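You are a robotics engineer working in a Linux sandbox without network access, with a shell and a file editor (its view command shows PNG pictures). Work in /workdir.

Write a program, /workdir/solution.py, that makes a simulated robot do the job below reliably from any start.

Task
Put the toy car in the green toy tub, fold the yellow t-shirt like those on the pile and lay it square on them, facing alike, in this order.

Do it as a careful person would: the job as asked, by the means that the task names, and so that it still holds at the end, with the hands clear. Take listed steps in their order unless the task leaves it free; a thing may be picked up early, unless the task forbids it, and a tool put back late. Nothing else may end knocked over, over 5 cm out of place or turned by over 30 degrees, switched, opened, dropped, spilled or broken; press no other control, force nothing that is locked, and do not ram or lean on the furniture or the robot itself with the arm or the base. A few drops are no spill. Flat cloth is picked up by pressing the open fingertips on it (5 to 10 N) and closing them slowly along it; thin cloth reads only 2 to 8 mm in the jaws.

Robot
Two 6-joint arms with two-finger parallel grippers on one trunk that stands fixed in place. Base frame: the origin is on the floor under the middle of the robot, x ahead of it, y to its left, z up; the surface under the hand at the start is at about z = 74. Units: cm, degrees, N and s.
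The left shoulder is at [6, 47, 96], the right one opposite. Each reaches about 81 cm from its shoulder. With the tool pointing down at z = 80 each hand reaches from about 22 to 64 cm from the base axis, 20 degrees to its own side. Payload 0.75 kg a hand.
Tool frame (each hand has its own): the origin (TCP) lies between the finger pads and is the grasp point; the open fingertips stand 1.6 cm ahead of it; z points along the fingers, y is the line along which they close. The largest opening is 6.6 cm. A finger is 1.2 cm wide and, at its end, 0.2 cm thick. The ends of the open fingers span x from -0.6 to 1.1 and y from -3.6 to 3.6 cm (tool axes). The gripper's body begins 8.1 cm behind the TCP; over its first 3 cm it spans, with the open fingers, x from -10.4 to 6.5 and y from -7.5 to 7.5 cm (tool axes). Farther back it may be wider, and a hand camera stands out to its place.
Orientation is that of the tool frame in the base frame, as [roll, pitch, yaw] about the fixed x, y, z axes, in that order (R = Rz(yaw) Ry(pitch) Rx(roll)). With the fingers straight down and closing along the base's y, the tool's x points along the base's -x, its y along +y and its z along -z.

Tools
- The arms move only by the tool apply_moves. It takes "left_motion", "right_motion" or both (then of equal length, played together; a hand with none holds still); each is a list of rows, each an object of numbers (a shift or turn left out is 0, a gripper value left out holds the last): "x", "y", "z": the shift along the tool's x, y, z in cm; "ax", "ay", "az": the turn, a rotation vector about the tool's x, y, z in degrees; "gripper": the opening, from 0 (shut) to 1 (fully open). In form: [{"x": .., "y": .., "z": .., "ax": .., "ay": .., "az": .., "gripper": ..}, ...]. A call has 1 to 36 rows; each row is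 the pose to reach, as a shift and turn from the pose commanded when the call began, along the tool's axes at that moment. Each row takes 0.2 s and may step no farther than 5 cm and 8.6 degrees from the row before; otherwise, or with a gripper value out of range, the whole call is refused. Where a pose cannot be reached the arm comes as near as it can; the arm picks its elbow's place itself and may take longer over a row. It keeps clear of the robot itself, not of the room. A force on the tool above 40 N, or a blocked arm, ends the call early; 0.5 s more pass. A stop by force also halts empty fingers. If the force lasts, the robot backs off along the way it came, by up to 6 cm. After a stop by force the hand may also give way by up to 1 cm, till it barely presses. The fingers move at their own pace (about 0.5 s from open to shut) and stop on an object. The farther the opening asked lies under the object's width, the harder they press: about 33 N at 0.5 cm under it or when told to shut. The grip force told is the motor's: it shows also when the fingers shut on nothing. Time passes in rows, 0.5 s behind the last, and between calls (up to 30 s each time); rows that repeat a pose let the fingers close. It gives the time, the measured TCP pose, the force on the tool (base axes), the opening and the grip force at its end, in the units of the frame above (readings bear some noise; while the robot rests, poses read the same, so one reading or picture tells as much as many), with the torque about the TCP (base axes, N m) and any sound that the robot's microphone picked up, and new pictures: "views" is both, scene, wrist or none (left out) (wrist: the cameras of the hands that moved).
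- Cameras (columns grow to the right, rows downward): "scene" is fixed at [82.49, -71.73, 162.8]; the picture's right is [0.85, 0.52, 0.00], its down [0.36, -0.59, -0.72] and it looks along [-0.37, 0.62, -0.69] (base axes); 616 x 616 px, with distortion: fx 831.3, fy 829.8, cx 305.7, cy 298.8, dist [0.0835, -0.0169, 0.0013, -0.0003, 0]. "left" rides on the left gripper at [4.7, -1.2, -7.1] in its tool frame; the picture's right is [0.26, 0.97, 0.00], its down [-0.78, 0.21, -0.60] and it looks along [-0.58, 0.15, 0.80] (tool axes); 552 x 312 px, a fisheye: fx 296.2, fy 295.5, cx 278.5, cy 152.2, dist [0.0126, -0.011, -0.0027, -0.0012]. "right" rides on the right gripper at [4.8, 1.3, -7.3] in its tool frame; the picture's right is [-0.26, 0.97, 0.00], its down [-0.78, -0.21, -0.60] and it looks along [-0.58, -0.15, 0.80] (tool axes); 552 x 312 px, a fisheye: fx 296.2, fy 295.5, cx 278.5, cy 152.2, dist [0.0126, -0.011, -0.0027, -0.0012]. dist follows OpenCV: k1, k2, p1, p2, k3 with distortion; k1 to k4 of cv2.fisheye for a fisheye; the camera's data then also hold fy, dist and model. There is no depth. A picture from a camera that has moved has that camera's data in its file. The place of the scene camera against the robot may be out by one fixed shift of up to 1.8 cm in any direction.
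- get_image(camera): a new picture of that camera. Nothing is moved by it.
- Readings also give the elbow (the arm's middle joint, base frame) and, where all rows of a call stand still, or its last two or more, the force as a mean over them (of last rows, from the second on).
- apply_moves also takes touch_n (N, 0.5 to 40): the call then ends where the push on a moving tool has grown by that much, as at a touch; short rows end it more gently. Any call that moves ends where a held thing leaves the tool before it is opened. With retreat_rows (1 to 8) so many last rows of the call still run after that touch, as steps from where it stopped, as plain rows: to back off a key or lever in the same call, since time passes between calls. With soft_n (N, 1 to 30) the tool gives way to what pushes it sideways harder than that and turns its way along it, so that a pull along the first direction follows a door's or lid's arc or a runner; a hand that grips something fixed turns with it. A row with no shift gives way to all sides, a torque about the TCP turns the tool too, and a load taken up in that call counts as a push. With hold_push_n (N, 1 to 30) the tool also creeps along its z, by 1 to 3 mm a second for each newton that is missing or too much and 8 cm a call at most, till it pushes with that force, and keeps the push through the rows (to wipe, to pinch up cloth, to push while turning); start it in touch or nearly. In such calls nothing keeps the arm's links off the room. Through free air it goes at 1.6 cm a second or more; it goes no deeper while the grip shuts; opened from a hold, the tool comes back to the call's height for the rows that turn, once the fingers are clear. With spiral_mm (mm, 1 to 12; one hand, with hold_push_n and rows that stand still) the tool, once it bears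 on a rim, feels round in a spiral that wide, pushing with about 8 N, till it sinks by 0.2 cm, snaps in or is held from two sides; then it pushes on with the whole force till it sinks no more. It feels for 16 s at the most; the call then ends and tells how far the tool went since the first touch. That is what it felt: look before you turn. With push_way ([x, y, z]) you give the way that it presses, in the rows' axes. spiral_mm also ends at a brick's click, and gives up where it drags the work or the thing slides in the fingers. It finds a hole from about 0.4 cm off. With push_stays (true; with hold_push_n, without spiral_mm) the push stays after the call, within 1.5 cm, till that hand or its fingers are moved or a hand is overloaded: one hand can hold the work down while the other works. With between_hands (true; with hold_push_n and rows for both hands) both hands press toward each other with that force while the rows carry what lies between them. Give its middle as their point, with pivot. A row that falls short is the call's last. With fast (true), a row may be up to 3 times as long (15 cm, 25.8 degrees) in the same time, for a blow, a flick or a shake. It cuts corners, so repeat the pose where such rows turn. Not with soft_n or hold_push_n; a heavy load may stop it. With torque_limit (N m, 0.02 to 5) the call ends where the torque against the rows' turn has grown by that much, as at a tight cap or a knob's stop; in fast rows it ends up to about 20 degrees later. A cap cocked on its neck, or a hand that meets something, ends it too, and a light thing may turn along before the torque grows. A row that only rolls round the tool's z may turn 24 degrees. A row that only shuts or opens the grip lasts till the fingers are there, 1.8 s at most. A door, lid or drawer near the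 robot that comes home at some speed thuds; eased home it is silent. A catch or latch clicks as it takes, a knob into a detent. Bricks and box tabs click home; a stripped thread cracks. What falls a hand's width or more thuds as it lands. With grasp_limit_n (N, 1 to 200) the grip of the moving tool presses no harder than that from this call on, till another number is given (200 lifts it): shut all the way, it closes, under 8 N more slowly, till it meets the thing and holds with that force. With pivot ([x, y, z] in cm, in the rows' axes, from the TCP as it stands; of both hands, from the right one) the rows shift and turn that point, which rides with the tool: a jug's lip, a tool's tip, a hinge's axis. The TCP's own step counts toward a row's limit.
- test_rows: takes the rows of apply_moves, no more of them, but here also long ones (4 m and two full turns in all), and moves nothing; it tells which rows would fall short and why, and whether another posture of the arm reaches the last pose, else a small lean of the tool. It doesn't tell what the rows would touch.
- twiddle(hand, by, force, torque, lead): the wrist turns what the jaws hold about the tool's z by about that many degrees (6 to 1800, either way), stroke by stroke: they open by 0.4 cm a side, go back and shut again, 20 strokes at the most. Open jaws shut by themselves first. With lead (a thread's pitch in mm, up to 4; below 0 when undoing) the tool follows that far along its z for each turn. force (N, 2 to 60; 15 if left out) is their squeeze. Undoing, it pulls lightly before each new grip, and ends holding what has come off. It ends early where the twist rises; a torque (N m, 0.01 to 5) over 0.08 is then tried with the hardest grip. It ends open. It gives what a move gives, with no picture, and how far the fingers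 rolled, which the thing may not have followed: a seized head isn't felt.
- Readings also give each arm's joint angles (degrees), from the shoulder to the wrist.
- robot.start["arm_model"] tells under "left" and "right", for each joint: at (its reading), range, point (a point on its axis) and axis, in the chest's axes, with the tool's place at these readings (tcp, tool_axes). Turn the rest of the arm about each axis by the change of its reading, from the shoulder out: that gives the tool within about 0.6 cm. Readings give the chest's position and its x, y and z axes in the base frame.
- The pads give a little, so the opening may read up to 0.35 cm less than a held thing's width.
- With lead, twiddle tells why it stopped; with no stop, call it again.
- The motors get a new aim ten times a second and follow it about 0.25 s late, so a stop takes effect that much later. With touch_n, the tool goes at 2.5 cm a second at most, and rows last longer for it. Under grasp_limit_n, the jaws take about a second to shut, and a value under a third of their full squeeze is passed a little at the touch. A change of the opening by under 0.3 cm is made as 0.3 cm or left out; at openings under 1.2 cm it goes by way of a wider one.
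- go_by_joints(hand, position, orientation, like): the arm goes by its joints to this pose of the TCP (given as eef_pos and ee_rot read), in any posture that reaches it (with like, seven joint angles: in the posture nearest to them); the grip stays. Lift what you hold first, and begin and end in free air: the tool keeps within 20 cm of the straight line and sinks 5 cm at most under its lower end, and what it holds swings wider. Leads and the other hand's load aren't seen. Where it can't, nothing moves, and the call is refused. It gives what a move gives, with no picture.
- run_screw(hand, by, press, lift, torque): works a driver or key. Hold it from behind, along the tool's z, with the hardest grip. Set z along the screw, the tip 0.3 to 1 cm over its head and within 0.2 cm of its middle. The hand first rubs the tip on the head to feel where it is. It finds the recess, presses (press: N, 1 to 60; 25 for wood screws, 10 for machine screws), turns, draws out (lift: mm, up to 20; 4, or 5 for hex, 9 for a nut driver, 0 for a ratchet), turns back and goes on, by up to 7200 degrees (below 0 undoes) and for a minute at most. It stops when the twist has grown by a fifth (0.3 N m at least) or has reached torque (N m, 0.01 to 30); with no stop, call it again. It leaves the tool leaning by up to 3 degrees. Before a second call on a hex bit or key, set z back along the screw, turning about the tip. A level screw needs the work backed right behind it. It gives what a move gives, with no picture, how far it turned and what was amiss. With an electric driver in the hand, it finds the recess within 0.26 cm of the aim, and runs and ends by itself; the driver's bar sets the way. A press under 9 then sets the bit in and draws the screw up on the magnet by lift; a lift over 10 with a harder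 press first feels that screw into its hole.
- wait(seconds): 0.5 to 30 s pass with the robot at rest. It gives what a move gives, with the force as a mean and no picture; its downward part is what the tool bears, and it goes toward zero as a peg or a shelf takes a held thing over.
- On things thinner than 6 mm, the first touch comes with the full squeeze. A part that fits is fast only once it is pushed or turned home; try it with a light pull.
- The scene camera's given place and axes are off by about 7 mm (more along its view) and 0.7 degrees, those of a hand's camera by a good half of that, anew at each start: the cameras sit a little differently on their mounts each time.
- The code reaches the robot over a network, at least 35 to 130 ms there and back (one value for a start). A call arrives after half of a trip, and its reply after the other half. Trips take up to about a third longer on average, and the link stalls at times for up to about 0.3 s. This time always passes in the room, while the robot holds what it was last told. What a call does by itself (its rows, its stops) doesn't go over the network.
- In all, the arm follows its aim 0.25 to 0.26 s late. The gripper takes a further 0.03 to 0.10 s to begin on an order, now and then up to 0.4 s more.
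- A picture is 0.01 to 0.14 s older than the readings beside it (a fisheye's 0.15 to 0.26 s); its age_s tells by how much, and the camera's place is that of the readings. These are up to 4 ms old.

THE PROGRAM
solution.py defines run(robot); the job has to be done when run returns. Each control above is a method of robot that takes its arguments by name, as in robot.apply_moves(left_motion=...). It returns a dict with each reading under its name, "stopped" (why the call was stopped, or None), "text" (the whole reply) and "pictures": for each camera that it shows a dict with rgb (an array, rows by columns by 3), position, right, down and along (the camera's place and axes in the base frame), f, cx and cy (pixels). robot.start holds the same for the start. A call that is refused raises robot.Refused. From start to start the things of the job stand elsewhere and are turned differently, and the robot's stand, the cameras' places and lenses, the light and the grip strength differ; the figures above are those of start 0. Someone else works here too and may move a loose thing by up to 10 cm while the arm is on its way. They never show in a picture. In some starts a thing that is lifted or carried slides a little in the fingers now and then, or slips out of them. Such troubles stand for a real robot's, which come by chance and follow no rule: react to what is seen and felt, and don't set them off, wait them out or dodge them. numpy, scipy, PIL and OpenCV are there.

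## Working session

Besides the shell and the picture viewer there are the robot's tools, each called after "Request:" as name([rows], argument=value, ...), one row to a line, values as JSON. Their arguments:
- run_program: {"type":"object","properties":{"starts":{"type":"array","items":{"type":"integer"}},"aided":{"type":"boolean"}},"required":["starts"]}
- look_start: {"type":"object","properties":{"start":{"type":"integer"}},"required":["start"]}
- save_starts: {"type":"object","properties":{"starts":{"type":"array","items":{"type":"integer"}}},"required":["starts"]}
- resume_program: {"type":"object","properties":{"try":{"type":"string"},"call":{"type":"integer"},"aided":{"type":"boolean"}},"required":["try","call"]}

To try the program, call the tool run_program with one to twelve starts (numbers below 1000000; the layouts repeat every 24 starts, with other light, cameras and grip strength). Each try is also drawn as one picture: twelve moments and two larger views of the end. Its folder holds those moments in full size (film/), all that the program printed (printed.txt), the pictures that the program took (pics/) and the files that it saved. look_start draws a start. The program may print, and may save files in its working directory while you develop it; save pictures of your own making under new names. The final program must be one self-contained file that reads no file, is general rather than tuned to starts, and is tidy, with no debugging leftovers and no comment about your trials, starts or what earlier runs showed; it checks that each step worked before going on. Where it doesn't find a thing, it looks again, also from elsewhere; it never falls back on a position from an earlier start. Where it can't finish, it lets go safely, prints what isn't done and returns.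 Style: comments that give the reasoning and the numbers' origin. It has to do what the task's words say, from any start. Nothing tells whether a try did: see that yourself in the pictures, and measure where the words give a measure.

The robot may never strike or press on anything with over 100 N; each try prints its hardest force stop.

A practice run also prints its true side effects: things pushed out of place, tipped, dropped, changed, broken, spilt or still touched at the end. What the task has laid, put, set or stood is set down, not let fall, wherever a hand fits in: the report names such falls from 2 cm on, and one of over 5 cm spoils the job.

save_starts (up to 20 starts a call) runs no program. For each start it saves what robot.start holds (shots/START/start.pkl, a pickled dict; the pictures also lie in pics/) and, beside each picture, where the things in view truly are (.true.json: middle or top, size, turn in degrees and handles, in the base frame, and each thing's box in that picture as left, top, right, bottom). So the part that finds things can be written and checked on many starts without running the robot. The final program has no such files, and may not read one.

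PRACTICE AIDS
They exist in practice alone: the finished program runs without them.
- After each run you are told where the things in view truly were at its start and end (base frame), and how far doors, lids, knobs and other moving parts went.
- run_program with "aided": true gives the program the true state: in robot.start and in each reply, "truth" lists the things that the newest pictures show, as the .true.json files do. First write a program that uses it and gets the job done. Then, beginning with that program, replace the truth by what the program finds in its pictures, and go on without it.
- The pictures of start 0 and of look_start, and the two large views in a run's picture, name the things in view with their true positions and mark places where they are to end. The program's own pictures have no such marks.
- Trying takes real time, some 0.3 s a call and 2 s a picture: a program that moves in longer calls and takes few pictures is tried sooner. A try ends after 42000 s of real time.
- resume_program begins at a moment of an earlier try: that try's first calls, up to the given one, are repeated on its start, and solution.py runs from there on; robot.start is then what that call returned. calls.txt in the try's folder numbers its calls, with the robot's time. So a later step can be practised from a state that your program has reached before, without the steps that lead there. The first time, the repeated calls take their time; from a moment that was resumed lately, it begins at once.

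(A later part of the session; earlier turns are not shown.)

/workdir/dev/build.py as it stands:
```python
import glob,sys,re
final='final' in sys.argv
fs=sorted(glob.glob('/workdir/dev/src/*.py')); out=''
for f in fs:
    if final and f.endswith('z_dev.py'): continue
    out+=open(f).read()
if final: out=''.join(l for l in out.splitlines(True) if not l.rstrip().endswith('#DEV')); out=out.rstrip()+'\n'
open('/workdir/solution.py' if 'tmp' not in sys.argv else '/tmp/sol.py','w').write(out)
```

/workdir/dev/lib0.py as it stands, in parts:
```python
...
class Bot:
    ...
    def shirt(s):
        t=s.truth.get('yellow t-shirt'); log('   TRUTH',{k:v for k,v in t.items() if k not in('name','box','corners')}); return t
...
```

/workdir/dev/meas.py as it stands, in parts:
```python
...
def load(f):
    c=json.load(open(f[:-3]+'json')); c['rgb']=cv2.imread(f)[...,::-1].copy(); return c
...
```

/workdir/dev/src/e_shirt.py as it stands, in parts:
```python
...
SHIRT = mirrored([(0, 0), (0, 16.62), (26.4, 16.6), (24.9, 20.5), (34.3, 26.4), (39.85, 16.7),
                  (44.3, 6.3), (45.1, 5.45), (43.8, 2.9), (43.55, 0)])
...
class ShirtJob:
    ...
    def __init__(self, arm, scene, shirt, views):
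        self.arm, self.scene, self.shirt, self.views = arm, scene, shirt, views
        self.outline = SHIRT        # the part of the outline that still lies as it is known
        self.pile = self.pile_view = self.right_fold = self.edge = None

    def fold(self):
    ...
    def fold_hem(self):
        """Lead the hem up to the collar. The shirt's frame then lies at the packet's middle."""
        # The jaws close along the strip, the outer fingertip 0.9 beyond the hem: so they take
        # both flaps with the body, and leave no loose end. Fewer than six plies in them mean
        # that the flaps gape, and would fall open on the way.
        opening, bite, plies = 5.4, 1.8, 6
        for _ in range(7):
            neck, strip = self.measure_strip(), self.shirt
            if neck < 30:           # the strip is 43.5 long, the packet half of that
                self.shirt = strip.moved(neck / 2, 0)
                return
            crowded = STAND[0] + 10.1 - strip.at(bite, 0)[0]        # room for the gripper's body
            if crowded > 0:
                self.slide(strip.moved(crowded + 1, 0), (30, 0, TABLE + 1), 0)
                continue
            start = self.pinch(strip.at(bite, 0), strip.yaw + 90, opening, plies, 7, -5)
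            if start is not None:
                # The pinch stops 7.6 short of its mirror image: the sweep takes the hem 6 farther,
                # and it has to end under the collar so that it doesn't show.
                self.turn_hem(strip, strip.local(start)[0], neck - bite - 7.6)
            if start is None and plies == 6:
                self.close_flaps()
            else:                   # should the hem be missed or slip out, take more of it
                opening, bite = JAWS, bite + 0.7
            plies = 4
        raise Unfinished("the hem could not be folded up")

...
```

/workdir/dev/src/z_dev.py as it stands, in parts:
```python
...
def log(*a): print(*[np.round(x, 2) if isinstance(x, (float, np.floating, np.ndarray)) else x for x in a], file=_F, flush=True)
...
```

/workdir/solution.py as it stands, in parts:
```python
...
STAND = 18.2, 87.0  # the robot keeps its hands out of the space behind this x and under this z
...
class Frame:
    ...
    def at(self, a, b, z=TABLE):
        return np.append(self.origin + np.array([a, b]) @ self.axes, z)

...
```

```bash
cd /workdir && grep -H "force on the tool" runs/05[6-9]_*/log.txt runs/06[5-9]_*/log.txt | cut -c1-200 | sed 's/stopped in row.*limit//' ; python3 - <<'E'
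import glob,re,pickle,json,numpy as np,cv2
res={}
for f in sorted(glob.glob('runs/05[6-9]_*/log.txt')+glob.glob('runs/067_*/log.txt')):
    s=open(f).read(); L=int(re.search(r'start(\d+)',f)[1])%24
    m=re.search(r'^STRIP \[\s*([-\d.]+)',s,re.M)
    if m: res.setdefault(L,[]).append(float(m[1]))
for L in range(24):
    st=pickle.load(open(f'shots/{L}/start.pkl','rb')); p=st['pictures']['scene']
    t=json.load(open(glob.glob(f'shots/{L}/pics/*scene.true.json')[0])); t=t if isinstance(t,list) else t.get('things',t)
    sh=[x for x in t if x['name']=='yellow t-shirt'][0]; oc=np.array(sh['own_corners'])
    xs=np.arange(10,45,.2); ys=np.arange(-55,-5,1.); X,Y=np.meshgrid(xs,ys,indexing='ij'); Pw=np.dstack([X,Y,np.full(X.shape,74.)])-np.array(p['position'])
    c=np.dstack([Pw@np.array(p[k]) for k in('right','down','along')]); uv,_=cv2.projectPoints(c.reshape(-1,3),np.zeros(3),np.zeros(3),np.array([[p['f'],0,p['cx']],[0,p['fy'],p['cy']],[0,0,1.]]),np.array(p['dist'],float))
    im=cv2.remap(p['rgb'],uv.reshape(*X.shape,2).astype(np.float32),None,1).astype(float)[...,2]
    g=np.median(np.abs(im[3:]-im[:-3]),1); k=xs[1:-2]<oc[:2,0].min()+1
    print(L,'edge~%.1f'%xs[1:-2][k][g[k].argmax()],'corner',oc[:2,0].min(),'mid %.1f'%oc[:2,0].mean(),'strip hem',res.get(L))
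E
```

```text
runs/056_start102/log.txt:29 descend<deliver l 41.9 [48.4 -1.1 74.8] err [0.2 0.6 3.1] F [-5.9, 3.8, -2.3] op 3.85 26.3 stopped in row 10 (left hand): the force on the tool changed by as much as was a
runs/056_start102/log.txt:30 descend<deliver l 43.7 [48.4 -1.1 74.8] err [0.3 0.4 1.5] F [15.1, -11.6, -5.9] op 3.85 26.6 stopped in row 6 (left hand): the force on the tool changed by as much as was 
runs/056_start118/log.txt:28 descend<deliver l 50.7 [57.1 11.1 75.5] err [-0.9  0.3  4.2] F [-0.6, -0.1, -1.9] op 2.56 26.9 stopped in row 8 (left hand): the force on the tool changed by as much as wa
runs/056_start118/log.txt:29 descend<deliver l 52.0 [57.1 11.1 75.5] err [-0.7  0.1  4.2] F [8.6, -5.5, -0.9] op 2.56 27.3 stopped in row 3 (left hand): the force on the tool changed by as much as was
runs/056_start118/log.txt:30 descend<deliver l 53.5 [57.1 11.1 75.5] err [-0.7  0.2  3.1] F [1.6, -0.9, -2.8] op 2.56 26.8 stopped in row 5 (left hand): the force on the tool changed by as much as was
runs/056_start118/log.txt:31 descend<deliver l 54.7 [57.1 11.1 75.5] err [-0.5  0.2  2.9] F [9.3, -7.7, -1.5] op 2.56 27.2 stopped in row 3 (left hand): the force on the tool changed by as much as was
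runs/056_start118/log.txt:32 descend<deliver l 55.9 [57.1 11.1 75.5] err [-0.4  0.2  2.8] F [-2.2, 1.4, -1.3] op 2.56 27.1 stopped in row 3 (left hand): the force on the tool changed by as much as was
runs/056_start118/log.txt:33 descend<deliver l 57.0 [57.1 11.1 75.5] err [-0.3  0.2  2.7] F [8.0, -4.9, -1.1] op 2.56 27.5 stopped in row 3 (left hand): the force on the tool changed by as much as was
runs/056_start118/log.txt:34 descend<deliver l 58.4 [57.1 11.1 75.5] err [-0.3  0.2  1.9] F [8.4, -5.9, -3.3] op 2.56 27.5 stopped in row 4 (left hand): the force on the tool changed by as much as was
runs/056_start118/log.txt:35 descend<deliver l 59.5 [57.1 11.1 75.5] err [-0.2  0.1  2.2] F [9.2, -5.2, -1.2] op 2.56 26.7 stopped in row 2 (left hand): the force on the tool changed by as much as was
runs/056_start96/log.txt:27 descend<deliver l 43.8 [57.  14.5 75.4] err [-0.5 -0.2  0.5] F [15.7, -9.3, -3.3] op 2.54 32.8 stopped in row 15 (left hand): the force on the tool changed by as much as wa
runs/056_start97/log.txt:26 descend<deliver l 42.1 [64.8 18.7 75.4] err [-1.1  0.2  4.8] F [3.3, -1.3, -3.1] op 2.56 24.0 stopped in row 5 (left hand): the force on the tool changed by as much as was 
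runs/056_start97/log.txt:27 descend<deliver l 43.4 [64.8 18.7 75.4] err [-1.   0.2  4.8] F [-0.5, -0.2, -0.4] op 2.56 24.0 stopped in row 3 (left hand): the force on the tool changed by as much as was
runs/056_start97/log.txt:28 descend<deliver l 44.8 [64.8 18.7 75.4] err [-0.8  0.1  3.9] F [9.1, -2.5, -3.4] op 2.56 23.6 stopped in row 4 (left hand): the force on the tool changed by as much as was 
runs/056_start97/log.txt:29 descend<deliver l 46.1 [64.8 18.7 75.4] err [-0.7  0.1  3.5] F [15.6, -5.0, -2.7] op 2.56 23.8 stopped in row 4 (left hand): the force on the tool changed by as much as was
runs/056_start97/log.txt:30 descend<deliver l 47.5 [64.8 18.7 75.4] err [-0.6  0.1  3.3] F [3.9, -1.6, -0.6] op 2.56 23.9 stopped in row 4 (left hand): the force on the tool changed by as much as was 
runs/056_start97/log.txt:31 descend<deliver l 48.7 [64.8 18.7 75.4] err [-0.6  0.1  3. ] F [-3.2, 0.2, -1.9] op 2.56 24.1 stopped in row 3 (left hand): the force on the tool changed by as much as was 
runs/056_start97/log.txt:32 descend<deliver l 50.0 [64.8 18.7 75.4] err [-0.5  0.1  2.4] F [2.2, -0.2, -1.1] op 2.56 23.8 stopped in row 4 (left hand): the force on the tool changed by as much as was 
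runs/056_start97/log.txt:33 descend<deliver l 51.3 [64.8 18.7 75.4] err [-0.3  0.1  2.5] F [10.1, -2.9, -1.0] op 2.56 24.1 stopped in row 3 (left hand): the force on the tool changed by as much as was
runs/056_start99/log.txt:28 descend<deliver l 50.4 [43.2  8.9 76.1] err [-0.9 -0.   3.4] F [-0.2, 0.7, -1.9] op 2.59 31.7 stopped in row 10 (left hand): the force on the tool changed by as much as was
runs/056_start99/log.txt:29 descend<deliver l 51.6 [43.2  8.9 76.1] err [-0.7 -0.2  3.1] F [7.9, -9.0, -1.5] op 2.59 31.5 stopped in row 3 (left hand): the force on the tool changed by as much as was 
runs/056_start99/log.txt:30 descend<deliver l 53.4 [43.2  8.9 76.1] err [-0.6 -0.2  1.6] F [2.3, -1.9, -2.8] op 2.59 32.0 stopped in row 6 (left hand): the force on the tool changed by as much as was 
runs/056_start99/log.txt:31 descend<deliver l 54.9 [43.2  8.9 76.1] err [-0.3 -0.1  1.3] F [5.8, -6.6, -2.2] op 2.59 31.9 stopped in row 4 (left hand): the force on the tool changed by as much as was 
runs/056_start99/log.txt:32 descend<deliver l 56.1 [43.2  8.9 76.1] err [-0.3 -0.1  0.9] F [8.2, -10.3, -2.4] op 2.59 32.3 stopped in row 3 (left hand): the force on the tool changed by as much as was
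runs/056_start99/log.txt:33 descend<deliver l 57.2 [43.2  8.9 76.1] err [-0.3 -0.1  0.9] F [-3.1, 3.4, 0.1] op 2.59 31.5 stopped in row 2 (left hand): the force on the tool changed by as much as was a
runs/056_start99/log.txt:34 descend<deliver l 58.7 [43.2  8.9 76.1] err [-0.1 -0.1  0.5] F [-4.4, 4.7, -0.8] op 2.59 32.0 stopped in row 2 (left hand): the force on the tool changed by as much as was 
runs/057_start120/log.txt:27 descend<deliver l 42.0 [56.6 15.  75.5] err [-1.   0.2  4.5] F [-3.7, 3.0, -1.0] op 2.54 32.4 stopped in row 7 (left hand): the force on the tool changed by as much as was
runs/057_start120/log.txt:28 descend<deliver l 43.4 [56.6 15.  75.5] err [-0.8  0.   4.1] F [11.0, -6.3, -1.9] op 2.54 32.8 stopped in row 4 (left hand): the force on the tool changed by as much as wa
runs/057_start120/log.txt:29 descend<deliver l 45.3 [56.6 15.  75.5] err [-0.4 -0.   2.8] F [9.4, -6.0, -1.5] op 2.54 33.1 stopped in row 6 (left hand): the force on the tool changed by as much as was
runs/057_start120/log.txt:30 descend<deliver l 46.9 [56.6 15.  75.5] err [-0.5  0.1  1.7] F [1.0, -0.5, -2.5] op 2.54 33.0 stopped in row 5 (left hand): the force on the tool changed by as much as was
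runs/057_start120/log.txt:31 descend<deliver l 48.1 [56.6 15.  75.5] err [-0.4  0.1  1.9] F [2.3, -1.3, 0.5] op 2.54 33.3 stopped in row 3 (left hand): the force on the tool changed by as much as was 
runs/057_start120/log.txt:32 descend<deliver l 49.5 [56.6 15.  75.5] err [-0.6  0.2  0.7] F [12.8, -8.6, -3.0] op 2.54 33.3 stopped in row 4 (left hand): the force on the tool changed by as much as wa
runs/057_start120/log.txt:33 descend<deliver l 50.8 [56.6 15.  75.5] err [-0.4  0.1  0.8] F [1.0, 1.3, 0.0] op 2.54 33.5 stopped in row 2 (left hand): the force on the tool changed by as much as was a
runs/057_start120/log.txt:34 descend<deliver l 52.0 [56.6 15.  75.5] err [-0.3  0.   0.3] F [18.6, -11.1, -2.5] op 2.54 33.3 stopped in row 2 (left hand): the force on the tool changed by as much as w
runs/057_start126/log.txt:27 descend<deliver l 42.8 [48.8 -1.2 75.3] err [0.  0.  1.9] F [10.5, -8.3, -4.2] op 2.54 33.5 stopped in row 12 (left hand): the force on the tool changed by as much as was 
runs/057_start138/log.txt:27 descend<deliver l 45.4 [61.  23.5 75.4] err [-1.1 -0.3  3.9] F [-5.8, 1.9, -1.7] op 2.54 27.2 stopped in row 8 (left hand): the force on the tool changed by as much as was
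runs/057_start138/log.txt:28 descend<deliver l 46.8 [61.  23.5 75.4] err [-0.8 -0.2  3.7] F [12.9, -3.9, -1.2] op 2.54 27.1 stopped in row 4 (left hand): the force on the tool changed by as much as wa
runs/057_start138/log.txt:29 descend<deliver l 48.2 [61.  23.5 75.4] err [-0.8 -0.2  3.1] F [6.6, -3.2, -2.0] op 2.54 27.6 stopped in row 4 (left hand): the force on the tool changed by as much as was
runs/057_start138/log.txt:30 descend<deliver l 50.0 [61.  23.5 75.4] err [-0.4 -0.2  2.2] F [11.3, -4.6, -1.5] op 2.54 27.2 stopped in row 6 (left hand): the force on the tool changed by as much as wa
runs/057_start138/log.txt:31 descend<deliver l 51.5 [61.  23.5 75.4] err [-0.3 -0.2  1.8] F [6.2, -2.6, -2.2] op 2.54 27.3 stopped in row 4 (left hand): the force on the tool changed by as much as was
runs/057_start138/log.txt:32 descend<deliver l 53.0 [61.  23.5 75.4] err [-0.5 -0.1  1. ] F [-6.3, 2.2, -1.4] op 2.54 26.6 stopped in row 4 (left hand): the force on the tool changed by as much as was
runs/057_start138/log.txt:33 descend<deliver l 54.3 [61.  23.5 75.4] err [-0.3 -0.1  1.1] F [2.3, -1.3, 0.5] op 2.54 26.8 stopped in row 3 (left hand): the force on the tool changed by as much as was 
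runs/057_start138/log.txt:34 descend<deliver l 55.7 [61.  23.5 75.4] err [-0.4 -0.1  0.6] F [5.6, -1.1, -2.9] op 2.54 27.1 stopped in row 3 (left hand): the force on the tool changed by as much as was
runs/058_start147/log.txt:100 pinch<fold_hem r 198.9 [ 27.8 -24.6  73.6] err [-0.5 -0.5  0.6] F [2.4, 1.9, 0.3] op 2.51 0.2  at 47 
runs/058_start150/log.txt:27 descend<deliver l 43.3 [48.6 -1.5 75. ] err [0.2 0.2 2.2] F [9.5, -8.0, -3.7] op 2.54 31.1 stopped in row 11 (left hand): the force on the tool changed by as much as was a
runs/059_start168/log.txt:27 descend<deliver l 42.0 [56.6 15.1 75.4] err [-0.8  0.2  3.9] F [1.4, -1.1, -2.5] op 2.52 33.0 stopped in row 8 (left hand): the force on the tool changed by as much as was
runs/059_start168/log.txt:28 descend<deliver l 43.1 [56.6 15.1 75.4] err [-0.7  0.2  3.8] F [10.8, -7.4, -0.6] op 2.52 33.4 stopped in row 3 (left hand): the force on the tool changed by as much as wa
runs/059_start168/log.txt:29 descend<deliver l 44.4 [56.6 15.1 75.4] err [-0.8  0.2  3.5] F [2.1, -1.5, -1.0] op 2.52 33.0 stopped in row 3 (left hand): the force on the tool changed by as much as was
runs/059_start168/log.txt:30 descend<deliver l 45.5 [56.6 15.1 75.4] err [-0.7  0.1  3.2] F [10.5, -6.6, -1.4] op 2.52 32.6 stopped in row 3 (left hand): the force on the tool changed by as much as wa
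runs/059_start168/log.txt:31 descend<deliver l 46.9 [56.6 15.1 75.4] err [-0.5  0.2  2.7] F [9.1, -5.0, -2.4] op 2.52 32.9 stopped in row 4 (left hand): the force on the tool changed by as much as was
runs/059_start168/log.txt:32 descend<deliver l 48.4 [56.6 15.1 75.4] err [-0.3  0.2  1.9] F [12.6, -7.6, -2.2] op 2.52 32.7 stopped in row 5 (left hand): the force on the tool changed by as much as wa
runs/059_start168/log.txt:33 descend<deliver l 49.8 [56.6 15.1 75.4] err [-0.3  0.2  1.5] F [13.2, -7.4, -1.9] op 2.52 33.5 stopped in row 4 (left hand): the force on the tool changed by as much as wa
runs/059_start168/log.txt:34 descend<deliver l 51.6 [56.6 15.1 75.4] err [-0.  0.  1.] F [6.4, -3.9, -1.4] op 2.52 32.6 stopped in row 4 (left hand): the force on the tool changed by as much as was as
runs/059_start190/log.txt:38 descend<deliver l 65.4 [57.3 11.  75.6] err [-0.5 -0.1  3.1] F [0.2, 0.6, -2.5] op 2.55 27.1 stopped in row 9 (left hand): the force on the tool changed by as much as was 
runs/065_start0/log.txt:56 descend<deliver l 102.7 [56.9 14.9 74.9] err [-0.9 -0.1  4.3] F [3.8, -2.3, -2.6] op 2.46 33.0 stopped in row 8 (left hand): the force on the tool changed by as much as was 
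runs/065_start0/log.txt:57 descend<deliver l 104.0 [56.9 14.9 74.9] err [-0.8 -0.1  3.8] F [14.2, -6.4, -2.0] op 2.46 33.0 stopped in row 4 (left hand): the force on the tool changed by as much as was
runs/065_start0/log.txt:58 descend<deliver l 105.2 [56.9 14.9 74.9] err [-0.7 -0.2  3.9] F [6.8, -2.1, -0.6] op 2.46 32.7 stopped in row 3 (left hand): the force on the tool changed by as much as was 
runs/065_start0/log.txt:59 descend<deliver l 106.3 [56.9 14.9 74.9] err [-0.9 -0.1  3.5] F [0.8, -0.2, -2.2] op 2.46 32.8 stopped in row 3 (left hand): the force on the tool changed by as much as was 
runs/065_start0/log.txt:60 descend<deliver l 107.5 [56.9 14.9 74.9] err [-0.7 -0.1  3.2] F [5.7, -2.6, -1.0] op 2.46 33.2 stopped in row 3 (left hand): the force on the tool changed by as much as was 
runs/065_start0/log.txt:61 descend<deliver l 108.9 [56.9 14.9 74.9] err [-0.7 -0.1  2.2] F [9.3, -2.3, -3.0] op 2.46 33.2 stopped in row 4 (left hand): the force on the tool changed by as much as was 
runs/065_start0/log.txt:62 descend<deliver l 110.2 [56.9 14.9 74.9] err [-0.4 -0.2  1.9] F [14.3, -5.5, -3.9] op 2.46 33.1 stopped in row 4 (left hand): the force on the tool changed by as much as was
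runs/065_start0/log.txt:63 descend<deliver l 111.5 [56.9 14.9 74.9] err [-0.4 -0.2  1.5] F [10.5, -4.0, -2.6] op 2.46 33.2 stopped in row 4 (left hand): the force on the tool changed by as much as was
runs/065_start13/log.txt:61 descend<pick_up l 111.0 [41.5  6.7 75. ] err [ 0.6 -1.   3.3] F [-3.0, 2.9, -0.2] op 6.58 0.3 stopped in row 12 (left hand): the force on the tool changed by as much as was
runs/065_start13/log.txt:62 descend<pick_up l 112.4 [41.5  6.7 75. ] err [ 0.6 -0.9  3.6] F [-9.8, 11.6, 1.5] op 6.57 0.0 stopped in row 5 (left hand): the force on the tool changed by as much as was 
runs/065_start13/log.txt:63 descend<pick_up l 114.2 [41.5  6.7 75. ] err [ 0.7 -1.1  3.3] F [-5.9, 6.7, 0.5] op 6.58 0.5 stopped in row 6 (left hand): the force on the tool changed by as much as was a
runs/065_start13/log.txt:64 descend<pick_up l 115.7 [41.5  6.7 75. ] err [ 0.7 -1.   3.6] F [-9.2, 11.2, 1.4] op 6.57 0.1 stopped in row 5 (left hand): the force on the tool changed by as much as was 
runs/065_start13/log.txt:65 descend<pick_up l 117.5 [41.5  6.7 75. ] err [ 0.9 -1.3  3.3] F [3.6, -3.5, 0.1] op 6.57 0.2 stopped in row 6 (left hand): the force on the tool changed by as much as was a
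runs/065_start13/log.txt:66 descend<pick_up l 119.2 [41.5  6.7 75. ] err [ 0.9 -1.3  3.3] F [-2.9, 3.4, -0.1] op 6.57 0.1 stopped in row 5 (left hand): the force on the tool changed by as much as was 
runs/065_start13/log.txt:67 descend<pick_up l 120.6 [41.5  6.7 75. ] err [ 0.8 -1.3  3.3] F [-8.7, 9.1, 0.8] op 6.57 0.0 stopped in row 5 (left hand): the force on the tool changed by as much as was a
runs/065_start13/log.txt:68 descend<pick_up l 122.3 [41.5  6.7 75. ] err [ 0.9 -1.4  3.2] F [-4.1, 4.6, -0.4] op 6.57 0.1 stopped in row 6 (left hand): the force on the tool changed by as much as was 
runs/065_start6/log.txt:39 descend<deliver l 68.2 [48.9 -1.1 75.2] err [ 0.1 -0.1  0.3] F [-0.6, 0.7, 0.0] op 2.57 32.9 stopped in row 14 (left hand): the force on the tool changed by as much as was a
runs/067_start265/log.txt:39 descend<deliver l 71.2 [64.8 18.7 76.7] err [-0.2 -0.4  0.2] F [15.2, -5.4, -2.2] op 2.57 31.1 stopped in row 14 (left hand): the force on the tool changed by as much as w
runs/067_start271/log.txt:151 pinch<fold_hem r 290.8 [ 34.  -33.1  73.2] err [-0.8  0.8  1.1] F [3.0, 0.4, 1.9] op 0.5 17.9  at 52 
0 edge~10.2 corner 28.1 mid 30.2 strip hem [27.97, 27.75, 27.84, 28.06, 28.92]
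1 edge~10.2 corner 32.1 mid 34.2 strip hem [32.53, 31.6, 31.79, 32.17]
2 edge~15.0 corner 23.8 mid 26.4 strip hem [24.1, 24.43]
3 edge~13.8 corner 23.1 mid 25.1 strip hem [23.25, 23.08]
4 edge~14.0 corner 28.1 mid 30.2 strip hem [28.1, 28.11]
5 edge~29.4 corner 33.1 mid 35.2 strip hem [32.73, 32.87, 32.78]
6 edge~32.8 corner 33.8 mid 35.8 strip hem [33.63, 34.02]
7 edge~33.8 corner 33.1 mid 35.2 strip hem [32.72, 33.25, 32.5]
8 edge~13.8 corner 23.1 mid 25.1 strip hem [23.28]
9 edge~19.6 corner 25.3 mid 27.2 strip hem [24.68, 25.0, 25.31]
10 edge~17.8 corner 35.1 mid 36.9 strip hem [34.63, 34.66]
11 edge~10.2 corner 22.5 mid 24.3 strip hem [22.23, 22.21, 21.87]
12 edge~19.6 corner 23.1 mid 25.1 strip hem [23.51, 23.09, 23.0, 23.66]
13 edge~15.4 corner 23.1 mid 25.1 strip hem [23.16, 23.2, 22.88]
14 edge~12.0 corner 33.1 mid 35.0 strip hem [32.63, 33.09]
15 edge~15.2 corner 28.1 mid 30.2 strip hem [27.9]
16 edge~15.0 corner 23.1 mid 25.1 strip hem [23.2]
17 edge~14.2 corner 29.9 mid 33.0 strip hem [29.71, 30.47, 31.14]
18 edge~25.4 corner 28.1 mid 30.2 strip hem [28.54, 28.24, 28.22]
19 edge~19.8 corner 29.6 mid 31.5 strip hem [29.6, 28.87, 29.28]
20 edge~30.8 corner 33.1 mid 35.2 strip hem [33.51]
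21 edge~17.4 corner 23.1 mid 25.1 strip hem [22.57]
22 edge~14.2 corner 28.1 mid 30.2 strip hem [28.61, 28.39, 28.53]
23 edge~14.0 corner 22.0 mid 24.8 strip hem [22.87, 22.9]
```

```bash
cd /workdir && python3 - <<'E'
p='dev/src/e_shirt.py'; s=open(p).read()
s=s.replace('''        self.outline = SHIRT        # the part of the outline that still lies as it is known
''','''        self.outline = SHIRT        # the part of the outline that still lies as it is known
        self.front = min(shirt.at(a, b)[0] for a, b in SHIRT)       # the table is known to reach this near
''')
s=s.replace('''            crowded = STAND[0] + 10.1 - strip.at(bite, 0)[0]        # room for the gripper's body
''','''            # The gripper's body needs room, and a fingertip beyond the table's edge would catch on it.
            crowded = max(STAND[0] + 10.1 - strip.at(bite, 0)[0], self.front - 0.9 - strip.origin[0])
''')
open(p,'w').write(s)
E
python3 dev/build.py final && awk 'length>120' solution.py; grep -n "DEV\|log(\|dev_" solution.py; wc -l solution.py; mkdir -p /tmp/fk; cat dev/fk.sh; L="0 5 7 13" dev/fk.sh; python3 -m pyflakes solution.py 2>&1 | head
```

```text
423:        redness, yellowness = np.log(red / green), np.log(green / blue)
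1308 solution.py
#!/bin/bash
# dry run of solution.py on the given layouts (default all), in parallel; prints warnings and chosen log lines
L=${L:-$(seq 0 23)}
echo $L | tr ' ' '\n' | xargs -P $(nproc) -I{} sh -c 'FK=/tmp/fk/{} OMP_NUM_THREADS=1 OPENBLAS_NUM_THREADS=1 python3 /workdir/dev/fake.py {} > /tmp/fk/out{}.txt 2>&1'
for n in $L; do echo "$(tail -4 /tmp/fk/out$n.txt | tr '\n' ' ') $(grep -hE "${1:-NOT DONE}" /tmp/fk/$n/log.txt 2>/dev/null | tr '\n' ' ')" | cut -c1-260; done
The shirt is folded to 21.7 x 18.0 cm and lies within 0.1 cm of the pile's edges. 0 t 240 stage 6  
The shirt is folded to 21.7 x 18.0 cm and lies within 0.1 cm of the pile's edges. 5 t 259 stage 6  
The shirt is folded to 21.7 x 18.0 cm and lies within 0.2 cm of the pile's edges. 7 t 251 stage 6  
The shirt is folded to 21.7 x 18.0 cm and lies within 0.3 cm of the pile's edges. 13 t 255 stage 6  
python3.13: No module named pyflakes
```

```bash
cd /workdir && cat dev/src/a_geometry.py dev/src/c_vision.py dev/src/d_car.py | grep -v "#DEV"
```

```text
"""Put the toy car in the tub, fold the yellow t-shirt and lay it on the pile.

The left hand moves the car. The right hand does all the cloth work, since it alone
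reaches both the shirt and the pile. The shirt lies face down, so its sides and then
its hem are folded onto its back, and the packet is turned over on its way to the pile.
Lengths are in cm and angles in degrees.
"""
import cv2
import numpy as np
from scipy.optimize import least_squares
from scipy.spatial.transform import Rotation
from scipy.stats import theilslopes

UP = np.array([0.0, 0.0, 1.0])
TABLE = 74.0        # height of the work top, from the robot's description
TIP = 1.6           # the fingertips stand this far ahead of the TCP
JAWS = 6.6          # the largest opening
# The front of the gripper's body and the ends of the open fingers, in tool axes from the fingertips.
BODY = np.array([(x, y, -8.1 - TIP) for x in (-10.4, -2, 6.5) for y in (-7.5, 7.5)])
HAND = np.vstack([BODY, [(0, -3.6, 0), (0, 3.6, 0)]])
STAND = 18.2, 87.0  # the robot keeps its hands out of the space behind this x and under this z


class Unfinished(Exception):
    """A step could not be done; the message tells why."""


# ---------------------------------------------------------------- geometry

def unit(vector):
    vector = np.asarray(vector, float)
    return vector / np.linalg.norm(vector)


def wrap(angle, period=360.0):
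    return (angle + period / 2) % period - period / 2


def heading(yaw):
    return np.array([np.cos(np.radians(yaw)), np.sin(np.radians(yaw)), 0.0])


def azimuth(vector):
    return np.degrees(np.arctan2(vector[1], vector[0]))


def turned(rotvec):
    return Rotation.from_rotvec(rotvec).as_matrix()


def spin(axis, angle):
    return turned(unit(axis) * np.radians(angle))


def tool(yaw, lean=0.0, roll=0.0):
    """Tool axes with the fingers down and the jaws closing across the azimuth `yaw`.

    `lean` points the fingers toward that azimuth, `roll` toward its left.
    """
    return spin(UP, yaw) @ spin([1, 0, 0], roll) @ spin([0, -1, 0], lean) @ np.diag([-1.0, 1.0, -1.0])


class Frame:
    """A flat frame on the table: `a` runs along the azimuth `yaw`, `b` to its left."""

    def __init__(self, origin, yaw):
        self.origin = np.array(origin[:2], float)
        self.yaw = wrap(yaw)
        self.ahead, self.left = heading(yaw), heading(yaw + 90)
        self.axes = np.array([self.ahead[:2], self.left[:2]])

    def at(self, a, b, z=TABLE):
        return np.append(self.origin + np.array([a, b]) @ self.axes, z)

    def local(self, points):
        return (np.asarray(points)[..., :2] - self.origin) @ self.axes.T

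    def moved(self, a, b, turn=0.0):
        return Frame(self.at(a, b), self.yaw + turn)


def mirrored(half):
    """The closed outline, counter-clockwise, whose left half (b >= 0) is given from near to far."""
    half = np.array(half, float)
    return np.vstack([half * [1, -1], half[::-1]])


def segments(chain):
    """Starts, spans and outward normals of the pieces of a counter-clockwise chain of points."""
    starts, spans = chain[:-1], np.diff(chain, axis=0)
    real = np.linalg.norm(spans, axis=1) > 1e-6
    starts, spans = starts[real], spans[real]
    return starts, spans, spans[:, ::-1] * [1, -1] / np.linalg.norm(spans, axis=1)[:, None]


def nearest_pieces(chain, points, normals):
    """For each edge point: distance to the nearest piece that faces its way, that piece's
    normal, and the offset along this normal."""
    starts, spans, outward = segments(chain)
    offsets = points[:, None] - starts
    share = np.clip((offsets * spans).sum(2) / (spans ** 2).sum(1), 0, 1)
    distance = np.linalg.norm(offsets - share[..., None] * spans, axis=2)
    distance[normals @ outward.T < 0.7] += 100.0        # over 45 degrees apart: another edge
    rows, piece = np.arange(len(points)), distance.argmin(1)
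    return distance[rows, piece], outward[piece], (offsets[rows, piece] * outward[piece]).sum(1)


def register(chain, edge, frame, gate=5.0):
    """Shift and turn `frame` until `chain` lies on the seen edge.

    Returns the frame and the share of the chain's length that has seen edge on it.
    """
    points, normals = edge
    if len(points) < 10:
        return frame, 0.0
    middle = chain.mean(0)
    for reach in np.geomspace(gate, 0.8, 12):           # narrow the gate as the fit settles
        local = frame.local(points)
        distance, outward, offset = nearest_pieces(chain, local, normals @ frame.axes.T)
        weight = (distance < reach) / (1 + (2 * offset / reach) ** 2)
        lever = local - middle
        slopes = np.c_[outward, lever[:, 0] * outward[:, 1] - lever[:, 1] * outward[:, 0]]
        damping = np.diag([2.0, 2.0, 100.0])            # what no edge shows stays as it was
        a, b, turn = np.linalg.solve(slopes.T * weight @ slopes + damping, slopes.T @ (weight * offset))
        frame = frame.moved(*(middle + [a, b]), np.degrees(turn)).moved(*-middle)
    starts, spans, _ = segments(chain)
    marks = np.vstack([start + span * np.arange(0, 1, 0.5 / np.linalg.norm(span))[:, None]
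                       for start, span in zip(starts, spans)])
    gaps = np.linalg.norm(marks[:, None] - frame.local(points), axis=2).min(1)
    return frame, float((gaps < 0.8).mean())


# ---------------------------------------------------------------- seeing

class View:
    """A picture with its camera, placed by what its owner's `fault` is at the time of use."""

    def __init__(self, picture, owner, gain):
        self.owner, self.gain = owner, gain
        self.told = (np.array(picture["position"], float),
                     np.array([picture[name] for name in ("right", "down", "along")], float))
        self.focal = picture["f"]
        self.matrix = np.array([[picture["f"], 0, picture["cx"]], [0, picture["fy"], picture["cy"]], [0, 0, 1.0]])
        self.dist = np.array(picture["dist"], float)
        self.fisheye = picture["model"] == "fisheye"
        self.sort_colours(picture["rgb"])

    def sort_colours(self, rgb):
        """Sort the pixels by colour ratios, which shadows leave alone. In logarithms,
        green / blue is about 0.4 on wood and 1.0 on the shirt, red / green 0.25 on both,
        0.9 on red paint, -0.4 on the tub and -0.25 on the blue shirt."""
        red, green, blue = (cv2.GaussianBlur(rgb.astype(np.float32), (0, 0), 0.8) + 3).transpose(2, 0, 1)
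        redness, yellowness = np.log(red / green), np.log(green / blue)
        bright = np.maximum(np.maximum(red, green), blue)
        warm = (redness > 0.03) & (redness < 0.5) & (bright > 50)
        values, limit = yellowness[warm & (yellowness > 0.2)], 0.68
        for _ in range(5):      # the colour cast differs, so put the limit midway between the two
            low, high = values[values < limit], values[values > limit]
            if min(len(low), len(high)) > 500:
                limit = np.clip((np.median(low) + np.median(high)) / 2, 0.56, 0.8)
        masks = {"yellow": warm & (yellowness > limit),
                 "red": (redness > 0.62) & (yellowness < 0.75) & (bright > 45),
                 "green": (redness < -0.1) & (yellowness > 0.55) & (bright > 35),
                 "blue": (redness < -0.03) & (yellowness < -0.1) & (bright > 45)}
        self.masks = {name: cv2.morphologyEx(mask.astype(np.uint8), cv2.MORPH_OPEN, np.ones((3, 3)))
                      for name, mask in masks.items()}
        # The robot is dark grey. Where it shows, the picture tells nothing about the table.
        grey = (bright < 0.55 * np.percentile(bright, 75)) & (np.abs(redness) + np.abs(yellowness) < 0.75)
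        dark = (grey | (bright < 35)) & ~(masks["blue"] & (yellowness < -0.2))
        self.hidden = cv2.morphologyEx(dark.astype(np.uint8), cv2.MORPH_OPEN, np.ones((5, 5)))
        self.hidden = cv2.dilate(self.hidden, np.ones((9, 9)))
        self.hidden[:3] = self.hidden[-3:] = self.hidden[:, :3] = self.hidden[:, -3:] = 1

    def shows_moved(self, colour, before):
        """Whether over a twentieth of the colour shows where the fixed camera saw none `before`."""
        was, now = cv2.dilate(before.masks[colour] | before.hidden, np.ones((9, 9))), self.masks[colour]
        return (now > was).sum() > 0.05 * now.sum()

    def camera(self):
        error = self.gain @ self.owner.fault
        return self.told[0] + error[:3], self.told[1] @ turned(error[3:]).T

    def rays(self, pixels):
        """Unit rays in the camera's axes."""
        pixels = np.asarray(pixels, float).reshape(-1, 1, 2)
        undistort = cv2.fisheye.undistortPoints if self.fisheye else cv2.undistortPoints
        rays = np.c_[undistort(pixels, self.matrix, self.dist)[:, 0], np.ones(len(pixels))]
        return rays / np.linalg.norm(rays, axis=1)[:, None]

    def ground(self, rays, height):
        """Where the rays meet the level plane at `height`, and how far off that is."""
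        position, axes = self.camera()
        rays = rays @ axes
        ranges = (height - position[2]) / np.minimum(rays[:, 2], -0.05)
        return position[:2] + rays[:, :2] * ranges[:, None], ranges

    def pixels(self, points):
        """Where points of the room show in the picture; far outside it if they don't."""
        position, axes = self.camera()
        local = (points.reshape(-1, 3) - position) @ axes.T
        outside = local[:, 2] < (0.4 if self.fisheye else 0.8) * np.linalg.norm(local, axis=1)
        local[outside] = UP
        project = cv2.fisheye.projectPoints if self.fisheye else cv2.projectPoints
        pixels = project(local[:, None], np.zeros(3), np.zeros(3), self.matrix, self.dist)[0][:, 0]
        pixels[outside] = -1000
        return pixels.reshape(*points.shape[:-1], 2).astype(np.float32)

    def border(self, colour):
        """Rays through the outer border of the colour's patches, and through pixels just outside it."""
        mask = self.masks[colour]
        contours = [c[:, 0] for c in cv2.findContours(mask, cv2.RETR_EXTERNAL, cv2.CHAIN_APPROX_NONE)[0]
                    if cv2.contourArea(c) > 200]
        inner, outer = [np.zeros((0, 2))], [np.zeros((0, 2))]
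        for contour in contours:
            along = np.roll(contour, -3, 0) - np.roll(contour, 3, 0) + 1e-3
            along /= np.linalg.norm(along, axis=1)[:, None]
            seen = self.hidden[contour[:, 1], contour[:, 0]] == 0
            # The border runs half a pixel outside the patch's last pixels.
            pixels = (contour + 0.5 * along[:, ::-1] * [-1, 1])[seen]
            inner.append(pixels)
            outer.append(pixels + along[seen])
        inner, outer = np.vstack(inner), np.vstack(outer)
        return (self.rays(inner), self.rays(outer)) if len(inner) else (np.zeros((0, 3)),) * 2

    def on_plane(self, border, height):
        """A border's points on the plane at `height`, their outward normals and their ranges."""
        points, ranges = self.ground(border[0], height)
        along = self.ground(border[1], height)[0] - points
        return points, along[:, ::-1] * [1, -1] / (np.linalg.norm(along, axis=1)[:, None] + 1e-9), ranges


def seen_edge(views, colour, height):
    """The colour's border in all the views, as points on a level plane and outward normals."""
    parts = [view.on_plane(view.border(colour), height) for view in views]
    return np.vstack([part[0] for part in parts]), np.vstack([part[1] for part in parts])


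class Plan:
    """The views' votes on a level grid: above 0 where the colour shows, below 0 where another does."""

    def __init__(self, views, colour, height, frame, half_size, cell):
        self.frame, self.cell = frame, cell
        self.half = np.round(np.array(half_size) / cell).astype(int)
        a, b = np.meshgrid(*(np.arange(-n, n + 1) * cell for n in self.half))
        points = np.dstack([frame.origin + np.dstack([a, b]) @ frame.axes, np.full(a.shape, height)])
        self.votes = np.zeros(a.shape, np.float32)
        for view in views:
            vote = np.where(view.masks[colour], 1, np.where(view.hidden, 0, -1)).astype(np.float32)
            self.votes += cv2.remap(vote, view.pixels(points), None, cv2.INTER_NEAREST)

    def place(self, column, row, turn):
        return self.frame.moved(*(np.array([column, row]) - self.half) * self.cell, turn)

    def patches(self, gap):
        """(frame at the middle, along the long side; length; width; area) of each patch, with
        gaps up to `gap` wide closed."""
        kernel = cv2.getStructuringElement(cv2.MORPH_ELLIPSE, (int(gap / self.cell) | 1,) * 2)
        mask = cv2.morphologyEx((self.votes > 0).astype(np.uint8), cv2.MORPH_CLOSE, kernel)
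        found = []
        for contour in cv2.findContours(mask, cv2.RETR_EXTERNAL, cv2.CHAIN_APPROX_NONE)[0]:
            middle, (length, width), turn = cv2.minAreaRect(contour)
            if width > length:
                length, width, turn = width, length, turn + 90
            found.append((self.place(*middle, turn), (length + 1) * self.cell, (width + 1) * self.cell,
                          cv2.contourArea(contour) * self.cell ** 2))
        return found

    def best_match(self, outline):
        """The frame in which the outline covers most of the colour and least of anything else."""
        middle = outline.mean(0)
        radius = int(np.linalg.norm(outline - middle, axis=1).max() / self.cell) + 2
        votes = np.where(self.votes > 0, 2.0, np.sign(self.votes)).astype(np.float32)
        best = -np.inf, None
        for turn in range(0, 360, 4):
            corners = (outline - middle) @ Frame([0, 0], turn).axes / self.cell + radius
            shape = cv2.fillPoly(np.zeros((2 * radius + 1,) * 2, np.float32), [np.round(corners).astype(np.int32)], 1)
            _, score, _, place = cv2.minMaxLoc(cv2.filter2D(votes, -1, shape, borderType=cv2.BORDER_CONSTANT))
            if score > best[0]:
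                best = score, self.place(*place, turn).moved(*-middle)
        return best[1]


def whole_table(views, colour, height, cell):
    """A plan of all that either hand can reach."""
    return Plan(views, colour, height, Frame([48, 0], 0), (40, 100), cell)


def calibrate(views, outline, frame, height):
    """Find the faults of the views' owners, and the frame of a flat yellow thing of known outline.

    Returns that frame and each view's remaining misfit in pixels.
    """
    owners = list(dict.fromkeys(view.owner for view in views))
    spread = np.concatenate([owner.spread for owner in owners])
    cuts = np.cumsum([len(owner.spread) for owner in owners])[:-1]
    borders = [(view, view.border("yellow")) for view in views]
    borders = [(view, [rays[::len(rays) // 70 + 1] for rays in border])
               for view, border in borders if len(border[0]) > 60]

    def misfits(guess):
        for owner, fault in zip(owners, np.split(guess[3:] * spread, cuts)):
            owner.fault = fault
        place, found = frame.moved(*guess[:3]), []
        for view, border in borders:
            points, normals, ranges = view.on_plane(border, height)
            distance, _, offset = nearest_pieces(outline, place.local(points), normals @ place.axes.T)
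            found.append(np.sign(offset) * distance * view.focal / ranges)
        return found

    def residuals(guess, scale):
        pixels = np.concatenate(misfits(guess))
        softened = np.sign(pixels) * scale * np.sqrt(np.log1p((pixels / scale) ** 2))
        return np.append(softened / 3, guess[3:])   # neighbouring points share their error: 3 px each

    if not borders:
        return frame, [np.inf]
    guess = np.zeros(3 + len(spread))
    for scale in (15, 5, 1.5):      # 4 degrees at the wrist are 20 px; strays are weighed down by steps
        guess = least_squares(residuals, guess, args=(scale,), max_nfev=12, ftol=1e-3).x
    return frame.moved(*guess[:3]), [float(np.median(np.abs(misfit))) for misfit in misfits(guess)]


# ---------------------------------------------------------------- the things

class Kind:
    """A thing that is found by its colour: the height at which its silhouette is widest, the
    silhouette's size from above, and the widest gap that a highlight or a part leaves in it."""

    def __init__(self, name, colour, height, length, width, gap=1.2):
        self.name, self.colour, self.gap = name, colour, gap
        self.height, self.length, self.width = height, length, width

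    def spots(self, views, arm, slack):
        """The frames of the patches whose size is right within `slack`, the best first. Patches
        over 78 cm from the shoulder are out of the arm's reach, so they are other things."""
        patches = whole_table(views, self.colour, self.height, 0.2).patches(self.gap)
        found = [(abs(length - self.length) + abs(width - self.width), frame)
                 for frame, length, width, area in patches
                 if area > 0.4 * length * width and np.linalg.norm(frame.origin - arm.shoulder[:2]) < 78]
        return [frame for misfit, frame in sorted(found, key=lambda pair: pair[0]) if misfit < slack]

    def locate(self, arm, views, distance):
        """Find the thing roughly in the views or by searching, then measure it from above."""
        size = self.length + self.width
        guesses = self.spots(views, arm, 0.55 * size)       # a slanted or partial view distorts it
        for target in [guess.origin for guess in guesses[:3]] + search_places(arm):
            for _ in range(3):
                point = np.append(target, self.height)
                outward = azimuth(point - arm.shoulder)
                if arm.viewpoint(point, outward, distance) is None:
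                    break
                view = arm.look(point, outward, distance)
                frames = self.spots([view], arm, 0.7 * size)
                if not frames:
                    break
                centred, target = np.linalg.norm(frames[0].origin - target) < 3, frames[0].origin
                if centred and self.spots([view], arm, 0.22 * size):
                    return frames[0], view
        raise Unfinished("the %s was not found" % self.name)


def search_places(arm):
    """Spots that together show all of the table that the arm reaches."""
    side = np.sign(arm.shoulder[1])
    return [np.array([x, side * y]) for y in (15, 35, 55, 75, -5) for x in (35, 55)]


# Sizes as measured on the things. Of the car only the red body counts, not the wheels of 2.6.
CAR = Kind("toy car", "red", TABLE + 2.7, 8.8, 3.2, gap=2.6)
TUB = Kind("green tub", "green", TABLE + 4.3, 15.0, 10.0)
PILE = Kind("pile of shirts", "blue", TABLE + 3.7, 22.9, 18.9)


# ---------------------------------------------------------------- the car

class CarJob:
    """Puts the car in the tub."""

    HOLD = 1.3      # fingertips over the car's foot: the pads then lie on its sides, between the wheels
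    FLOOR = 0.4     # thickness of the tub's floor

    def __init__(self, arm, scene):
        self.arm, self.scene = arm, scene

    def run(self):
        """Look, and act on what is seen, until the car is seen in the tub. Returns the tub's frame."""
        # The body, 2.6 wide, gives the surest grip. By its wheels, or fallen over, the car is up
        # to 3.9 wide, which only just leaves the jaws room to open in the tub.
        widest = 3.1
        for shift in (0, 0.5, -0.5, 0, 0.8, -0.8, 0, 0):    # along the car, should a finger meet a wheel
            before = self.scene.picture()
            tub, view = TUB.locate(self.arm, [before], 30)
            if self.holds_car(tub, view):
                return tub
            car, seen = CAR.locate(self.arm, [view, before], 22)
            pick, place = self.plan(car.moved(shift, 0), tub)
            pose = self.hover(pick, 6.0)
            # Someone may have moved the car meanwhile: most of it has to show between the fingers.
            if self.redness(self.arm.picture(), car) > 0.6 * self.redness(seen, car):
                if self.pick_up(pose, widest):
                    self.deliver(pick, place, before)
                widest = 3.95
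        raise Unfinished("the car could not be put in the tub")

    def holds_car(self, tub, view):
        """Whether the car lies in the tub: to lie on its floor, it can be off its middle by
        3 cm along it and 2.5 cm across."""
        return any(np.all(np.abs(tub.local(car.origin)) < [3.2, 2.8])
                   for car in CAR.spots([view], self.arm, 5.0))

    def redness(self, view, car):
        """The share of the car's middle that shows red: all of it from above or below, and half
        of it from the side, where the wheels and the window are."""
        votes = Plan([view], "red", CAR.height, car, (3.5, 1.0), 0.2).votes
        return (votes > 0).sum() / max(1, np.count_nonzero(votes))

    def plan(self, car, tub):
        """Poses for taking the car and for setting it down along the tub.

        A lean along the car, kept in both, adds reach and leaves the car level. Any other tilt
        tips the car in the jaws, so it counts five times as much.
        """
        def best(tip, yaws, lean):
            options = [(self.arm.tilted(tip, tool(yaw, lean), 58.5), cost) for yaw, cost in yaws]
            return min(((5 * tilt + cost, pose) for (tilt, pose), cost in options), key=lambda o: o[0])

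        car_yaws = [(car.yaw + flip, 0) for flip in (0, 180)]
        tub_yaws = [(tub.yaw + flip + skew, abs(skew)) for flip in (0, 180) for skew in (0, -12, 12)]
        plans = []
        for lean in range(-32, 33, 8):
            pick = best(car.at(0, 0, TABLE + self.HOLD), car_yaws, lean)
            place = best(tub.at(0, 0, TABLE + self.HOLD + self.FLOOR), tub_yaws, lean)
            plans.append((pick[0] + place[0] + abs(lean), pick[1], place[1]))
        cost, pick, place = min(plans, key=lambda plan: plan[0])
        if cost > 200:
            raise Unfinished("the car or the tub is out of the left hand's reach")
        return pick, place

    def hover(self, pose, height):
        """Stop over the pose; returns the pose, corrected for what the hand is off sideways."""
        above = self.arm.raised(pose, pose[0][2] + height)
        self.arm.travel(above)
        return pose[0] + self.arm.shortfall(above[0]) * [0.7, 0.7, 0], pose[1]

    def descend(self, pose):
        """Go down gently. Returns whether the hand got there, or as near as a car allows that
        has slid in the jaws; on the tub's rim it would stop 4 cm short."""
        for _ in range(12):         # friction can feign a touch, but not an upward force over 6 N
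            free = self.arm.move(pose, step=0.5, touch_n=12)
            left = self.arm.pose()[0][2] - pose[0][2]
            if free or left < 0.5 or self.arm.reply["left_force"][2] > 6:
                break
        if free and left > 0.3:     # friction holds the hand back on its way down
            self.arm.move((self.arm.goal()[0] - min(left, 1.5) * UP, pose[1]), step=0.3)
        return left < 2.5

    def withdraw(self):
        self.arm.move(self.arm.raised(self.arm.goal(), TABLE + 11), step=2.5)

    def pick_up(self, pose, widest):
        """Returns whether the car hangs in the jaws, in a grip no wider than `widest`."""
        if self.descend(pose):
            self.arm.stay(4, opening=0, grasp_limit_n=30)
            if self.arm.opening() > widest:
                self.arm.stay(3, opening=JAWS)
        self.withdraw()
        return self.arm.grip == 0 and self.arm.opening() > 1.5

    def deliver(self, pick, place, before):
        """Set the car down in the tub, or where it stood if the tub is no longer there."""
        pose = self.hover(place, 7.0)
        if self.arm.opening() < 1.5:        # it has slipped out; the next look finds it
            return
        if self.scene.picture().shows_moved("green", before) or not self.descend(pose):
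            self.withdraw()
            self.descend(self.hover(pick, 7.0))
        # From an opening of 4.4 on, the fingers would jam between the tub's walls.
        self.arm.stay(3, opening=min(self.arm.opening() + 1.25, 4.3))
        self.withdraw()
```

```bash
cd /workdir && cp solution.py dev/final_072.py && rm -rf dev/src_072 && cp -r dev/src dev/src_072
```

```text
(no output)
```

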